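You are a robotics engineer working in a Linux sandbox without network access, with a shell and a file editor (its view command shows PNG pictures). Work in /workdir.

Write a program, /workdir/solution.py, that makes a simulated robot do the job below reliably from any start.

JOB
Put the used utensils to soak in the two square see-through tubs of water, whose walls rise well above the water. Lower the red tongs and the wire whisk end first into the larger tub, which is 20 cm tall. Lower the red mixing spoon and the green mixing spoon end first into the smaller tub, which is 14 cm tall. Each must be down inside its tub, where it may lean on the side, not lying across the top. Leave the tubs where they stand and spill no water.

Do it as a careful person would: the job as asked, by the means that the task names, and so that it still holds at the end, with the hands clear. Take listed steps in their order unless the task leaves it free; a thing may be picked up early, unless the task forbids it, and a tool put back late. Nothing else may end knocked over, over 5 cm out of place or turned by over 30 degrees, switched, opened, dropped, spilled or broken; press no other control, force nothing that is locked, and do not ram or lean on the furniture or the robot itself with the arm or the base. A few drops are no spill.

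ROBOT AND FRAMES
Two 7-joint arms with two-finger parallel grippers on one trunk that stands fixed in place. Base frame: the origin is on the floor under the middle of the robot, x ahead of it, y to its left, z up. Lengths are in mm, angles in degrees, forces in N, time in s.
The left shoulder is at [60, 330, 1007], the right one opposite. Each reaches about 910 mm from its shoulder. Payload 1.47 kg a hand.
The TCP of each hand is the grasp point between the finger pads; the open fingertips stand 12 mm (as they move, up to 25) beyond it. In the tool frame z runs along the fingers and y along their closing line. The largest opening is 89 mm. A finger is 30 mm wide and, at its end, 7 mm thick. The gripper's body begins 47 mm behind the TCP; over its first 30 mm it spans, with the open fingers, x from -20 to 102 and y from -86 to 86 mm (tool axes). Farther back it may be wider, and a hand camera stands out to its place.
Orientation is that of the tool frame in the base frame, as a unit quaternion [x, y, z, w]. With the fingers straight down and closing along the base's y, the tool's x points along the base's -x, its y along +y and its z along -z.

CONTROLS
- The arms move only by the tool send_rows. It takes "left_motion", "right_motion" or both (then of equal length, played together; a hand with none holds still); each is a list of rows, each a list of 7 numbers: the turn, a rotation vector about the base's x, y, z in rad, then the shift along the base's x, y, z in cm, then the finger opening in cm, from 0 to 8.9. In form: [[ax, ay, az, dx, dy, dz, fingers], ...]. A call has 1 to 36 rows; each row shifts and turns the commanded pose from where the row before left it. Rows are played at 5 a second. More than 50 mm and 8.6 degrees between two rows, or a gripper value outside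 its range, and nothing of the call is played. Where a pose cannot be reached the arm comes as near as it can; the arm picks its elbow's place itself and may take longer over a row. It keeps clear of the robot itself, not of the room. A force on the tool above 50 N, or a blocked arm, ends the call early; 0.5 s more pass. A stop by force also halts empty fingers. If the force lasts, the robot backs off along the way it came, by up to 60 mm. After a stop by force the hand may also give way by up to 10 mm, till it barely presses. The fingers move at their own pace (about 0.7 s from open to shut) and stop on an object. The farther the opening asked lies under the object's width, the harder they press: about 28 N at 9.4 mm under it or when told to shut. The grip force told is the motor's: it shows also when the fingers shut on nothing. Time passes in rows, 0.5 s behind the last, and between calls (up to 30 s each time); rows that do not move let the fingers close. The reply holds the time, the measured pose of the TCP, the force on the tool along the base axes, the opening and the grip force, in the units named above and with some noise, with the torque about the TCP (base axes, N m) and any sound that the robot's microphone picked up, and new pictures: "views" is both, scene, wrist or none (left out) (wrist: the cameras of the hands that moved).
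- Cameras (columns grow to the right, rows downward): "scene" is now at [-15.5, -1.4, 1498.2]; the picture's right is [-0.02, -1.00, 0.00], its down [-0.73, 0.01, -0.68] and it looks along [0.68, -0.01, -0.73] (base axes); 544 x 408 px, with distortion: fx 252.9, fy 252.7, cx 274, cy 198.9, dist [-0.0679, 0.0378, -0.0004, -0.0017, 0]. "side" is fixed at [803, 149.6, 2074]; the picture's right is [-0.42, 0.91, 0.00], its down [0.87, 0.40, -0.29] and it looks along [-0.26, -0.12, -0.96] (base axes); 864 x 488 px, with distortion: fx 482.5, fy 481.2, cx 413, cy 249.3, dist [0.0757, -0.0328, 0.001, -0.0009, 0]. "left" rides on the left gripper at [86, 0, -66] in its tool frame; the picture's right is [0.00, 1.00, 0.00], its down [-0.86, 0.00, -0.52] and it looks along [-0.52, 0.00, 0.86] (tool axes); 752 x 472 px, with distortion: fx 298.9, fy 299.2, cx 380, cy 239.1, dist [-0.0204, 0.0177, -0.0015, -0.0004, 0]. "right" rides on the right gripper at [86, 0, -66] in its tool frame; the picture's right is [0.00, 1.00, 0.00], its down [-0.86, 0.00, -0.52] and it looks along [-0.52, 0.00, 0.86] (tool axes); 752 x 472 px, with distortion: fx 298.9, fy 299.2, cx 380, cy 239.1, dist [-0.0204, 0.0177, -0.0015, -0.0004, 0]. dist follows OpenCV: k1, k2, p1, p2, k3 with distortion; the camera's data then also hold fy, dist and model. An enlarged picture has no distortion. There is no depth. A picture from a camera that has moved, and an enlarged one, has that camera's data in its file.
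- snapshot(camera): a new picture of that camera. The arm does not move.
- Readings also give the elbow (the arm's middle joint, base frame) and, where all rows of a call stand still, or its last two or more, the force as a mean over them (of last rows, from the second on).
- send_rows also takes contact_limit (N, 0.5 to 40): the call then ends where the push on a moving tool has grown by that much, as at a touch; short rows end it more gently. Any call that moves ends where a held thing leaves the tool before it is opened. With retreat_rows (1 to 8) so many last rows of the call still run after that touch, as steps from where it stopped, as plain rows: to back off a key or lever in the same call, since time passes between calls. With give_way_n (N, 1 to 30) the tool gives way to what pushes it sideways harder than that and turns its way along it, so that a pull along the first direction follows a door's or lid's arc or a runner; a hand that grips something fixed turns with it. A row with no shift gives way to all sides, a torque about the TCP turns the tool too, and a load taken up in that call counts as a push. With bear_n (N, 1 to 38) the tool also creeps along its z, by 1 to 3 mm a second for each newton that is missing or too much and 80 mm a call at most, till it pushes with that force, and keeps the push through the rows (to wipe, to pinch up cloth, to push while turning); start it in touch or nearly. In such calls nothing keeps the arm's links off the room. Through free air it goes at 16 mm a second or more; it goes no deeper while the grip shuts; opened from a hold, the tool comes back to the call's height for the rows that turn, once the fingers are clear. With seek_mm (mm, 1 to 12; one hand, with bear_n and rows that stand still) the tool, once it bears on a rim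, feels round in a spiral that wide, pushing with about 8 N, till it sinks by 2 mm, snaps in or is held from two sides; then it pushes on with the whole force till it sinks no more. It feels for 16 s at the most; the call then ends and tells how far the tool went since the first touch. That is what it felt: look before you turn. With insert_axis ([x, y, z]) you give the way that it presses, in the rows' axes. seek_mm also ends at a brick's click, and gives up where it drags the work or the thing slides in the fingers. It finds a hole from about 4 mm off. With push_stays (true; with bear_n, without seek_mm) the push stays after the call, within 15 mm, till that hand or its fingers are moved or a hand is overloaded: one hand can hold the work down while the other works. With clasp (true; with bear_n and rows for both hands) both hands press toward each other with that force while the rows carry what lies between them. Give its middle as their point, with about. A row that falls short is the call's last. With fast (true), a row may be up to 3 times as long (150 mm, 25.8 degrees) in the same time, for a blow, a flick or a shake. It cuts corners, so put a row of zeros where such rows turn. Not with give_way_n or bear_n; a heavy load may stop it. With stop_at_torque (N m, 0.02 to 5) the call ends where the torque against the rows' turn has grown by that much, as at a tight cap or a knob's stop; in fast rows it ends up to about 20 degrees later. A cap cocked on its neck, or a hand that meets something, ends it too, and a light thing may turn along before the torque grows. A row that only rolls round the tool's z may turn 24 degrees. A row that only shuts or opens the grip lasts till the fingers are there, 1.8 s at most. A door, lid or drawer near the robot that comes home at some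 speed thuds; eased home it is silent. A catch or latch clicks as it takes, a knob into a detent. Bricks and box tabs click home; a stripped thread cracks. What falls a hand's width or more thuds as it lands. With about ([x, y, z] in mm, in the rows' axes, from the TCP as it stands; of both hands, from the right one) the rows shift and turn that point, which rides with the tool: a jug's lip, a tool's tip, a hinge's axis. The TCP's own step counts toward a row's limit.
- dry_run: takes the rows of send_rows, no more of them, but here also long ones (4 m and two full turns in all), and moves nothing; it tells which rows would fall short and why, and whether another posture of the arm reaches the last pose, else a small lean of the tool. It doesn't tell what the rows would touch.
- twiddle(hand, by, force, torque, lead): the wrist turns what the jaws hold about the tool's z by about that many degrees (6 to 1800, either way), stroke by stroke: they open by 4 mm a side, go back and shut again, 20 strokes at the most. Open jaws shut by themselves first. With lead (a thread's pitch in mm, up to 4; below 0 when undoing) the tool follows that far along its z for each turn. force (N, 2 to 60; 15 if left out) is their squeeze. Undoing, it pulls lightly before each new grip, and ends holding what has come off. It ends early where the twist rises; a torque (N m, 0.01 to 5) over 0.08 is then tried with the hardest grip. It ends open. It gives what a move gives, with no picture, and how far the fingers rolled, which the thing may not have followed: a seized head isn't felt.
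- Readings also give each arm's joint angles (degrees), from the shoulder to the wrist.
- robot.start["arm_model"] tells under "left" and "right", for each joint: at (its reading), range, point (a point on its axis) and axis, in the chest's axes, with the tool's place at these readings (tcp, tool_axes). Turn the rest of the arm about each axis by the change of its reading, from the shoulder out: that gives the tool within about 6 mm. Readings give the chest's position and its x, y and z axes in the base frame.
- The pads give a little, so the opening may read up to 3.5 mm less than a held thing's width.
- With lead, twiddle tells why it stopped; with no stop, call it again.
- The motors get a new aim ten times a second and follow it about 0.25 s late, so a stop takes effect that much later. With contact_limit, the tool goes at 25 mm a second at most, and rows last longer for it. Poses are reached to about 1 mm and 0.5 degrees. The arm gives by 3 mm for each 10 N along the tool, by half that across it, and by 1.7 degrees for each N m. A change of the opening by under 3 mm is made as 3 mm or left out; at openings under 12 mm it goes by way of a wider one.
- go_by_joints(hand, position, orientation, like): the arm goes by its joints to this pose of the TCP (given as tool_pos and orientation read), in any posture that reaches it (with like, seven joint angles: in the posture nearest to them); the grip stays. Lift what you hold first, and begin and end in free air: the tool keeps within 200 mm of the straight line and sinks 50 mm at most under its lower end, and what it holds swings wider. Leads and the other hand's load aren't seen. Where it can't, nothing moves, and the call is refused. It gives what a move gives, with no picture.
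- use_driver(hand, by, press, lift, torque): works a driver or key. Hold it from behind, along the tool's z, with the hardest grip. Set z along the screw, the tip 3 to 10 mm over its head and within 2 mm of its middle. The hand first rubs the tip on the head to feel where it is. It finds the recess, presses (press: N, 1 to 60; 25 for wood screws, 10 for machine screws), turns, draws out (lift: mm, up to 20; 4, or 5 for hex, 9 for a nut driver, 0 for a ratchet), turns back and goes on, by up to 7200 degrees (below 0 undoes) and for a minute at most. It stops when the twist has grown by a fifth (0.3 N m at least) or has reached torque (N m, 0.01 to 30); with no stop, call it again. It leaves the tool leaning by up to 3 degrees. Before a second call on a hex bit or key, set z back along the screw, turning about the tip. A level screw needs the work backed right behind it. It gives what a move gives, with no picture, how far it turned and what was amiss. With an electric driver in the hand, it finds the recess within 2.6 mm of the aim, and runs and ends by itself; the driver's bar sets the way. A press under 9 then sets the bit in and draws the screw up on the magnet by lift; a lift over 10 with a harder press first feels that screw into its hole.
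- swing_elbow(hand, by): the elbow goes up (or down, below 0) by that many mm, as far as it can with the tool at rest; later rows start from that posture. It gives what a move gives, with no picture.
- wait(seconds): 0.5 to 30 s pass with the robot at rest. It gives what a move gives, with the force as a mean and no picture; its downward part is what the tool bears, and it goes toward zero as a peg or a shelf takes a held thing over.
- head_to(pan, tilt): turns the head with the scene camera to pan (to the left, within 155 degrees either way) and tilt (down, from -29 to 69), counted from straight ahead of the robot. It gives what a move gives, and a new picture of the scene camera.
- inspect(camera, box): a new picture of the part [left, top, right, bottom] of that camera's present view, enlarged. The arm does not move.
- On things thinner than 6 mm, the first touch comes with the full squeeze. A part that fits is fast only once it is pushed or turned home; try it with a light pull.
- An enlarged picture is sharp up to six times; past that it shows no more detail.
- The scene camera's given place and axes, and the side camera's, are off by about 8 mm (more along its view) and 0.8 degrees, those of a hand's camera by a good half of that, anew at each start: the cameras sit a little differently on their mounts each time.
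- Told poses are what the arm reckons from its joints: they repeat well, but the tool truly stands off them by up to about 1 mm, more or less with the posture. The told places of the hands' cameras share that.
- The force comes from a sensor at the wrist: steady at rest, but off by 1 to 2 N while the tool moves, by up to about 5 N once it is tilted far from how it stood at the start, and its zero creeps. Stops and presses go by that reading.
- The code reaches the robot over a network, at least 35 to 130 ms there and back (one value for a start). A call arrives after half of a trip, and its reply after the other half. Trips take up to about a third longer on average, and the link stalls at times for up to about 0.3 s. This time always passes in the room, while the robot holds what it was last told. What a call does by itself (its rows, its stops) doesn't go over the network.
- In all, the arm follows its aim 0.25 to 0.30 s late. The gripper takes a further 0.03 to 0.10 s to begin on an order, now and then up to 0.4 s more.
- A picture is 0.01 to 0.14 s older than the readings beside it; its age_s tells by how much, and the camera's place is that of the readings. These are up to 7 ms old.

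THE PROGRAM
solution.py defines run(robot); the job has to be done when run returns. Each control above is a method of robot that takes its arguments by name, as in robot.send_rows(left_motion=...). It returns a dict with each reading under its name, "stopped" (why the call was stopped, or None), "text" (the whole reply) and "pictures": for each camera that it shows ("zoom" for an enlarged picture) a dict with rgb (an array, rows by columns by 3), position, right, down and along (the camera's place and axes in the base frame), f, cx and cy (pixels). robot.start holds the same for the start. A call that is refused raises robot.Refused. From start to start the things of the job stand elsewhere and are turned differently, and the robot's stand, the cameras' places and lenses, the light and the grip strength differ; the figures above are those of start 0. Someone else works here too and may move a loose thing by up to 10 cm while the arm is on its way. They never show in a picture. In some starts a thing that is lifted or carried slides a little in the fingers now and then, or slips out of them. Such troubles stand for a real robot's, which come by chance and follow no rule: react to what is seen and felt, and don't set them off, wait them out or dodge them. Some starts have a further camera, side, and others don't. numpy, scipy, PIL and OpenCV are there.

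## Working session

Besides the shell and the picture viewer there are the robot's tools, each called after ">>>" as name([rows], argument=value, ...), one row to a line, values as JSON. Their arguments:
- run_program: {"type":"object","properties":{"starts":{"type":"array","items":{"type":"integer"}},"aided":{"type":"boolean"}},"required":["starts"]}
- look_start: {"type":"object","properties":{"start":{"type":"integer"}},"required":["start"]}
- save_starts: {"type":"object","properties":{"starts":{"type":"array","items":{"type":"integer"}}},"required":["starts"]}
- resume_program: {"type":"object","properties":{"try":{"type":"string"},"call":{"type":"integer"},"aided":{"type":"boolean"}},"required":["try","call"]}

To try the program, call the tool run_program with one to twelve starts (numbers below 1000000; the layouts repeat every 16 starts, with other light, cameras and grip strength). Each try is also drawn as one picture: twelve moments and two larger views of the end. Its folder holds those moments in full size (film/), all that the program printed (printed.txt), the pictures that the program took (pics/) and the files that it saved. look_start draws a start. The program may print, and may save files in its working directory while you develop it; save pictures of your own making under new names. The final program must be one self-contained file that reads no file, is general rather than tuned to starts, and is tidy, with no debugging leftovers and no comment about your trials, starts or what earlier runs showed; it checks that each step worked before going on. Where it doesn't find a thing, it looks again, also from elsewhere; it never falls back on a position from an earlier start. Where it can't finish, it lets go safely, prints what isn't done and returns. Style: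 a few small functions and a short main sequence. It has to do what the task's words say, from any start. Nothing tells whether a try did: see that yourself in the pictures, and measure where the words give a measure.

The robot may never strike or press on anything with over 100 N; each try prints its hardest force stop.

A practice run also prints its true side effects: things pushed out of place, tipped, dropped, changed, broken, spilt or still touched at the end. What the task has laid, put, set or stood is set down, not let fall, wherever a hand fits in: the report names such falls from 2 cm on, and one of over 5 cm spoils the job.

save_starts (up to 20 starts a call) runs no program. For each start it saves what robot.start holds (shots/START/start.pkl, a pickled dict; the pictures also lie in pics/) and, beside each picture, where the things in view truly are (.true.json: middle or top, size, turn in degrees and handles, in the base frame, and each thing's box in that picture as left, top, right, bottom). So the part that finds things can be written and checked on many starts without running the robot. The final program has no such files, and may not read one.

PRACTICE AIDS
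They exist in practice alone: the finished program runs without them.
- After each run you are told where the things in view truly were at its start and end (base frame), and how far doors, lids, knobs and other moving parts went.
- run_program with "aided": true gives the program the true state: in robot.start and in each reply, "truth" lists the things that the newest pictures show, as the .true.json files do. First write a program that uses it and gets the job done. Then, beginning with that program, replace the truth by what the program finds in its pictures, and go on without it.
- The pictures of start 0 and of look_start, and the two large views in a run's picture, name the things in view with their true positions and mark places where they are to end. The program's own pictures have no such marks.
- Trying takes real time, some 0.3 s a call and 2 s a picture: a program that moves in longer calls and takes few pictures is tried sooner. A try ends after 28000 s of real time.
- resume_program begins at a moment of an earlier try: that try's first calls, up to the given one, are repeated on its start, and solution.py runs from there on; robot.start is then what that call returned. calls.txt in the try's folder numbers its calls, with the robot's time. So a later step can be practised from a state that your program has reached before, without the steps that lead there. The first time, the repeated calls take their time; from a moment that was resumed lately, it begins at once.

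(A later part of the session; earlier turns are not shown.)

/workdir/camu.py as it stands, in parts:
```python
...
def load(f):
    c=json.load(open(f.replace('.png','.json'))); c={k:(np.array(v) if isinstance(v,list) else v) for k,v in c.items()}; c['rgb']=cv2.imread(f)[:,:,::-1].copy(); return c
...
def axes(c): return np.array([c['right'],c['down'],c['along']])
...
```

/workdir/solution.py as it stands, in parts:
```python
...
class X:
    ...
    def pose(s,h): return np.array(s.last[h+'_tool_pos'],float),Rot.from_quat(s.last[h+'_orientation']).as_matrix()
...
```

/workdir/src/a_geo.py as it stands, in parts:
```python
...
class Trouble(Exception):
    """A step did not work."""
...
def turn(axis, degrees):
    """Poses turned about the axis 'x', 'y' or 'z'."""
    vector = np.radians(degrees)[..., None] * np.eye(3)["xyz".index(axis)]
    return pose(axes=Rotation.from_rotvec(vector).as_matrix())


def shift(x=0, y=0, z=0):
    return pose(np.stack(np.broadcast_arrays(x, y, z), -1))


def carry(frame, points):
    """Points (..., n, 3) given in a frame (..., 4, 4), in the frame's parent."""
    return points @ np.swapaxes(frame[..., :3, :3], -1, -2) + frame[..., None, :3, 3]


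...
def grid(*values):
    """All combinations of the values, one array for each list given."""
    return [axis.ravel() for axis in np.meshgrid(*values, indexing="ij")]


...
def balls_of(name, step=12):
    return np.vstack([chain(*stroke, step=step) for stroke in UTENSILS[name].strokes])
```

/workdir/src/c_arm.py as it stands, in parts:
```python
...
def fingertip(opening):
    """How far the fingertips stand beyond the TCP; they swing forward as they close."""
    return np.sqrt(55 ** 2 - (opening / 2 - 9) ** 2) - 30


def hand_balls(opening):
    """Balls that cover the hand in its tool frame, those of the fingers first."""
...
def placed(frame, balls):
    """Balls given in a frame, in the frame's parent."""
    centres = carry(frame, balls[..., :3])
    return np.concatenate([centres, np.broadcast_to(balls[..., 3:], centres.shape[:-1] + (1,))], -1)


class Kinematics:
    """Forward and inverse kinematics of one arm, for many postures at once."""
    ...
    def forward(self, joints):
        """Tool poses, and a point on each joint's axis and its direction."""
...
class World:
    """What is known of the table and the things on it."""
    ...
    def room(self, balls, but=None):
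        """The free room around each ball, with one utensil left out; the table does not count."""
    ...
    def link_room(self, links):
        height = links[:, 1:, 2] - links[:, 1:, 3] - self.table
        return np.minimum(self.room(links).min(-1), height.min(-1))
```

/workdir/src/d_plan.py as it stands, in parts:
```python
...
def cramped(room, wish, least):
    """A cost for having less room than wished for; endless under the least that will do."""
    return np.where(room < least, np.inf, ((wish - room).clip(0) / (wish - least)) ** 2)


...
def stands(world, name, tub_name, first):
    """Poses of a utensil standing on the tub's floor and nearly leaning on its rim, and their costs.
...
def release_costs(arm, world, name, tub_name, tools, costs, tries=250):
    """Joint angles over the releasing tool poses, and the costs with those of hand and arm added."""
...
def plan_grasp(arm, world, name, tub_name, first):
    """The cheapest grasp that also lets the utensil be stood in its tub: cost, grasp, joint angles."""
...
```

```bash
cd /workdir && cp solution.py collect1.py && cat > src/e_move.py <<'EOF'
# ---------------------------------------------------------------- moving

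class Arm(Kinematics):
    """One arm with its hand: readings, moves and what it holds."""

    def __init__(self, robot, side, world):
        super().__init__(robot.start, side)
        self.robot, self.side, self.world = robot, side, world
        self.reading, self.opening = dict(robot.start), OPEN
        self.held, self.hold = None, None

    def call(self, control, **arguments):
        try:
            reply = getattr(self.robot, control)(**arguments)
        except self.robot.Refused as refusal:
            raise Trouble(f"{control} was refused: {refusal}") from refusal
        self.reading.update(reply)
        return reply

    def read(self, name):
        return np.array(self.reading[f"{self.side}_{name}"], float)

    @property
    def at(self):
        return pose(self.read("tool_pos"), Rotation.from_quat(self.read("orientation")).as_matrix())

    @property
    def joints(self):
        return np.radians(self.read("joint angles"))

    def line(self, goal, step=30, **options):
        """Move the tool straight to a pose; tells what stopped it early, if anything."""
        twist = Rotation.from_matrix(goal[:3, :3] @ self.at[:3, :3].T).as_rotvec()
        way = (goal - self.at)[:3, 3]
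        count = min(int(max(np.linalg.norm(way) / step, np.linalg.norm(twist) / 0.08)) + 1, 36)
        row = [*(twist / count).tolist(), *(way / count / 10).tolist(), self.opening / 10]
        return self.call("send_rows", **{f"{self.side}_motion": [row] * count}, **options)["stopped"]

    def fingers(self, opening):
        """Drive the fingers to an opening; tells the width at which they end."""
        self.opening = float(opening)
        self.call("send_rows", **{f"{self.side}_motion": [[0] * 6 + [self.opening / 10]] * 3})
        return float(self.read("gripper_width"))

    def rooms(self, joints):
        """The least free room around the arm, the hand and its load in each posture."""
        tool, links = self.links(joints)
        balls = hand_balls(self.opening)
        if self.held:
            balls = np.vstack([balls, placed(np.linalg.inv(self.hold), balls_of(self.held, 25))])
        balls = placed(tool, balls)
        front = np.delete(balls, len(hand_balls(0)) - np.arange(1, 3), 1)[:, :, None]
        own = np.linalg.norm(front[..., :3] - links[:, None, :5, :3], axis=3) - front[..., 3] - links[:, None, :5, 3]
        return np.min([self.world.room(balls, self.held).min(1), self.world.link_room(links) + 20, own.min((1, 2)) + 30,
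                       (balls[..., 2] - balls[..., 3]).min(1) - self.world.table], 0)

    def route(self, goal):
        """Postures that lead to the goal posture through free air."""
        ends = np.array([self.joints, goal])
        least = min(20, self.rooms(ends).min() - 4)
        for count, spread in ((1, 0), (80, 0.3), (250, 0.6)):
            parts = np.array([[0.3], [0.7]])
            vias = ends[0] + parts * (goal - ends[0]) + spread * RANDOM.normal(size=(count, 1, 7))
            vias = (vias + spread / 2 * RANDOM.normal(size=vias.shape)).clip(JOINT_LOW, JOINT_HIGH)
            nodes = np.concatenate([np.tile(ends[0], (count, 1, 1)), vias, np.tile(goal, (count, 1, 1))], 1)
            legs = np.diff(nodes, axis=1)
            steps = nodes[:, :3, None] + np.linspace(0.05, 0.95, 10)[:, None] * legs[:, :, None]
            tight = cramped(self.rooms(steps.reshape(-1, 7)), 70, least).reshape(count, -1).mean(1)
            cost = 6 * tight + np.linalg.norm(legs, axis=2).sum(1) / 3
            if tight[cost.argmin()] < 0.15 or spread > 0.5 and np.isfinite(cost.min()):
                return nodes[cost.argmin(), 1:] if spread else ends[1:]
        raise Trouble(f"no free way for the {self.side} arm")

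    def travel(self, goal):
        """Go to a posture by the joints, in pieces short enough to keep to the route."""
        for node in self.route(goal):
            count = int(np.abs(node - self.joints).max() / 1.2) + 1
            for joints in np.linspace(self.joints, node, count + 1)[1:]:
                tool = self.forward(joints[None])[0][0]
                stopped = self.call("go_by_joints", hand=self.side, position=tool[:3, 3].tolist(),
                                    orientation=Rotation.from_matrix(tool[:3, :3]).as_quat().tolist(),
                                    like=np.degrees(joints).tolist())["stopped"]
                if stopped:
                    raise Trouble(f"the {self.side} arm was stopped: {stopped}")

    def park(self):
        """Go aside, out of the other arm's way and the head camera's view."""
        self.travel(np.radians([50 if self.side == "left" else -50, -35, 0, 115, 0, 100, 0]))


EOF
cat > harness.py <<'EOF'
import pickle as _pk, json as _js
DEBUG={}
class Spy:
    def __init__(s,robot):
        s._r=robot; s.start=robot.start; s.Refused=robot.Refused; s.log=[]; s.f=open('dbg.txt','w'); global SPY; SPY=s
    def __getattr__(s,n):
        def f(**k):
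            try: rep=getattr(s._r,n)(**k)
            except s._r.Refused as e:
                s.say('REFUSED',n,str(e)[:300]); raise
            r={a:b for a,b in rep.items() if a!='pictures'}; s.log.append((n,k,r,list(rep.get('pictures',{}))))
            h=k.get('hand') or ('left' if 'left_motion' in k else 'right' if 'right_motion' in k else None)
            t=f'#{len(s.log)} {n} '
            if h and h+'_tool_pos' in rep:
                t+=f"{h} t={rep['time']} p={rep[h+'_tool_pos']} F={rep[h+'_force']} T={rep[h+'_wrist_torque']} w={rep[h+'_gripper_width']}/{rep[h+'_finger_force']} q={np.round(rep[h+'_joint angles']).astype(int).tolist()}"
                if 'like' in k: t+=f" dq={np.abs(np.array(k['like'])-rep[h+'_joint angles']).max():.0f}"
            else: t+=str({a:b for a,b in k.items()})[:100]
            if rep.get('stopped'): t+=' STOP '+str(rep['stopped'])
            for a in rep:
                if 'sound' in a or 'heard' in a: t+=f' {a}={rep[a]}'
            s.say(t); return rep
        return f
    def say(s,*a): print(*a,file=s.f,flush=True)
    def save(s): _pk.dump(s.log,open('log.pkl','wb'))
def say(*a): SPY.say('   ',*a)
EOF
cat > x1.py <<'EOF'
def tpose(l,name):
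    k=name.split()[0]; x,y,a=l[k]; M=shift(x,y,860)@turn('z',a)
    if name in TUBS: return M
    if name=='tongs': return M@shift(-147,-13,0)
    return M@shift(-UTENSILS[name].length/2)
def which(start):
    best=(1e9,)
    for k,l in LAY.items():
        P=np.array([v[:2] for v in l.values()]); e=0
        for t in start['truth']:
            if t['name'] in('tongs','whisk','mixing spoon'): e+=np.linalg.norm(P-t['centre'][:2],axis=1).min()
        best=min(best,(e,k))
    return LAY[best[1]]
def truth(rep):
    for t in rep.get('truth',[]):
        if t['name'] in('tongs','whisk','mixing spoon','clear tub'): say({k:v for k,v in t.items() if k!='box'})
def run(robot):
    np.set_printoptions(suppress=True,precision=1,linewidth=200)
    robot=Spy(robot); l=which(robot.start); w=World(860); w.poses={n:tpose(l,n) for n in [*UTENSILS,*TUBS]}
    arms={h:Arm(robot,h,w) for h in('left','right')}
    try:
        for a in arms.values(): a.park()
        for i,name in enumerate(UTENSILS):
            a=arms['left' if i<2 else 'right']; tub=list(TUBS)[i//2]
            c,G,q=plan_grasp(a,w,name,tub,i%2==0); say(name,c,G)
            if G is None: continue
            a.fingers(GRIP_OPENING); a.travel(q); T=w.poses[name]@G
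            truth(a.line(shift(z=HOVER)@T,views='wrist') or a.reading)
            a.line(shift(z=14)@T)
            a.line(shift(z=-6)@T,step=2,contact_limit=4)
            tips=carry(a.at,np.stack(grid((-15,15),(-33,33),(fingertip(52),)),1))
            say('touch: lowest corner',tips[:,2].min(),'vs plan',(a.at-T)[:3,3])
            a.line(shift(z=3.5)@a.at)
            wd=a.fingers(0); wd=a.fingers(0); a.held=name; a.hold=np.linalg.inv(w.poses[name])@a.at
            a.line(shift(z=HOVER)@T,views='both'); truth(a.reading)
            a.call('wait',seconds=1); say(a.read('force'),a.read('wrist_torque').tolist())
            F,sc=stands(w,name,tub,i%2==0)
            J,tot=release_costs(a,w,name,tub,F@a.hold,sc,1200); b=tot.argmin(); say('release',tot[b])
            a.travel(J[b]); R=F[b]@a.hold
            a.line(shift(z=TUBS[tub].height+30)@R,views='both'); truth(a.reading)
            a.line(shift(z=30)@R,contact_limit=2.5)
            a.line(shift(z=-14)@R,step=2,contact_limit=2,views='both'); truth(a.reading); say('down',(a.at-R)[:3,3])
            a.fingers(GRIP_OPENING); a.held=None; w.poses[name]=F[b]
            a.line(a.at@shift(z=-60),views='both'); a.line(shift(z=100)@a.at,views='both'); truth(a.reading)
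            if i%2: a.park()
    except Trouble as e: print('TROUBLE',e)
    robot.save()
EOF
cat > mk.py <<'EOF'
import sys,json
parts=[open(f'src/{n}.py').read() for n in sys.argv[2].split(',')] if len(sys.argv)>2 else None
import glob
src=''.join(parts or [open(f).read() for f in sorted(glob.glob('src/*.py'))])
x=sys.argv[1]
if x=='final': open('solution.py','w').write(src.rstrip()+'\n')
else: open('solution.py','w').write(src+'\n'+open('harness.py').read()+'LAY='+open('layouts.json').read()+'\n'+open(x).read())
EOF
python3 mk.py x1.py && python3 - <<'EOF'
import pickle
exec(open('solution.py').read())
np.set_printoptions(suppress=True,precision=0,linewidth=200)
st=pickle.load(open('shots/0/start.pkl','rb'))
for h,s in(('left',1),('right',-1)):
    k=Kinematics(st,h); print(k.axes[0],k.forward(np.radians([[s*50,-35,0,115,0,100,0]]))[0][0].round(2), k.links(np.radians([[s*50,-35,0,115,0,100,0]]))[1])
EOF
grep -m3 "dt " runs/004_start16/printed.txt
```

```text
[ 0.  0. -1.] [[   1.   -1.    0.  237.]
 [  -1.   -1.    0.  120.]
 [   0.   -0.   -1. 1166.]
 [   0.    0.    0.    1.]] [[[  20.  378. 1142.   90.]
  [ -20.  426. 1277.  100.]
  [ -29.  436. 1353.   90.]
  [  14.  384. 1365.   80.]
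  [  58.  333. 1377.   65.]
  [ 101.  281. 1389.   62.]
  [ 144.  229. 1401.   65.]
  [ 188.  178. 1413.   72.]]]
[0. 0. 1.] [[   1.   -1.    0.  237.]
 [  -1.   -1.   -0. -540.]
 [   0.    0.   -1. 1166.]
 [   0.    0.    0.    1.]] [[[  20. -282. 1142.   90.]
  [ -20. -234. 1277.  100.]
  [ -29. -224. 1354.   90.]
  [  14. -275. 1365.   80.]
  [  58. -327. 1377.   65.]
  [ 101. -379. 1389.   62.]
  [ 144. -430. 1401.   65.]
  [ 188. -482. 1413.   72.]]]
 left dt 3.6 maxdq 137 err [-0.1 -0.2 -0.3] 0.2 F [0.1, 0.1, -0.1] [-0.02, 0.0, 0.0] want [-49.  -0.  -2.  59.  -0. 122.  -0.] dq [ 20.3  -0.6 -19.8   0.8  -0.3  -0.5   0.4] None
 right dt 3.6 maxdq 138 err [-0.5 -0.1  0.3] 0.3 F [0.4, -0.3, 0.1] [0.04, 0.06, 0.0] want [-49.  -0.  -2.  59.  -0. 122.  -0.] dq [ 12.4  -0.2 -12.4   0.2  -0.1  -0.2   0.3] None
survey left dt 2.3 maxdq 43 err [-0.2 -0.2 -0.2] 0.1 F [0.9, -0.6, 0.9] [0.06, 0.16, 0.04] want [-21. -21.  -0.  94.  11.  78. -21.] dq [ 2.1  0.  -1.5 -0.  -0.7 -0.1  0.6] None
```

```bash
cd /workdir && sed -i 's/\[50 if self.side == "left" else -50, -35, 0, 115, 0, 100, 0\]/[-55, -20, 0, 85, 0, 110, 0]/' src/e_move.py && python3 mk.py x1.py && python3 - <<'EOF'
import pickle,time
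exec(open('solution.py').read())
np.set_printoptions(suppress=True,precision=0,linewidth=200)
st=pickle.load(open('shots/0/start.pkl','rb'))
class R: start=st
for h,s in(('left',1),('right',-1)):
    k=Arm(R,h,World(860)); q=np.radians([[-55,-20,0,85,0,110,0]]); print(k.forward(q)[0][0].round(2), k.rooms(q)); t=time.time(); print(np.degrees(k.route(q[0])),time.time()-t)
EOF
```

```text
[[   1.    1.    0.  246.]
 [   1.   -1.    0.  596.]
 [   0.   -0.   -1. 1276.]
 [   0.    0.    0.    1.]] [106.]
[[-55. -20.   0.  85.   0. 110.   0.]] 0.0016641616821289062
[[   1.   -1.    0.  246.]
 [  -1.   -1.   -0. -595.]
 [   0.    0.   -1. 1276.]
 [   0.    0.    0.    1.]] [106.]
[[-55. -20.   0.  85.   0. 110.   0.]] 0.0013689994812011719
```

>>> run_program(starts=[0], aided=true)

```text
start 0: the program ran to its end; ended at 187 s after 87 calls; force stops 0; side effects: none; picture: runs/006_start0/film.png
truly, at the start (base frame, mm): tongs middle [579.0, 345.0, 875.0], turned -99.0 degrees; whisk middle [818.0, 303.0, 888.0], turned -97.0 degrees; mixing spoon middle [614.0, -317.0, 869.0], turned 6.0 degrees; mixing spoon middle [506.0, -435.0, 868.0], turned 12.0 degrees; clear tub middle [516.0, 52.0, 960.0], turned -9.0 degrees
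truly, at the end (base frame, mm): tongs middle [564.0, 51.0, 998.0], turned 161.0 degrees; whisk middle [820.0, 302.0, 888.0], turned -99.0 degrees; mixing spoon middle [814.0, -167.0, 962.0], turned 2.0 degrees; mixing spoon middle [940.0, -183.0, 869.0], turned 56.0 degrees
```

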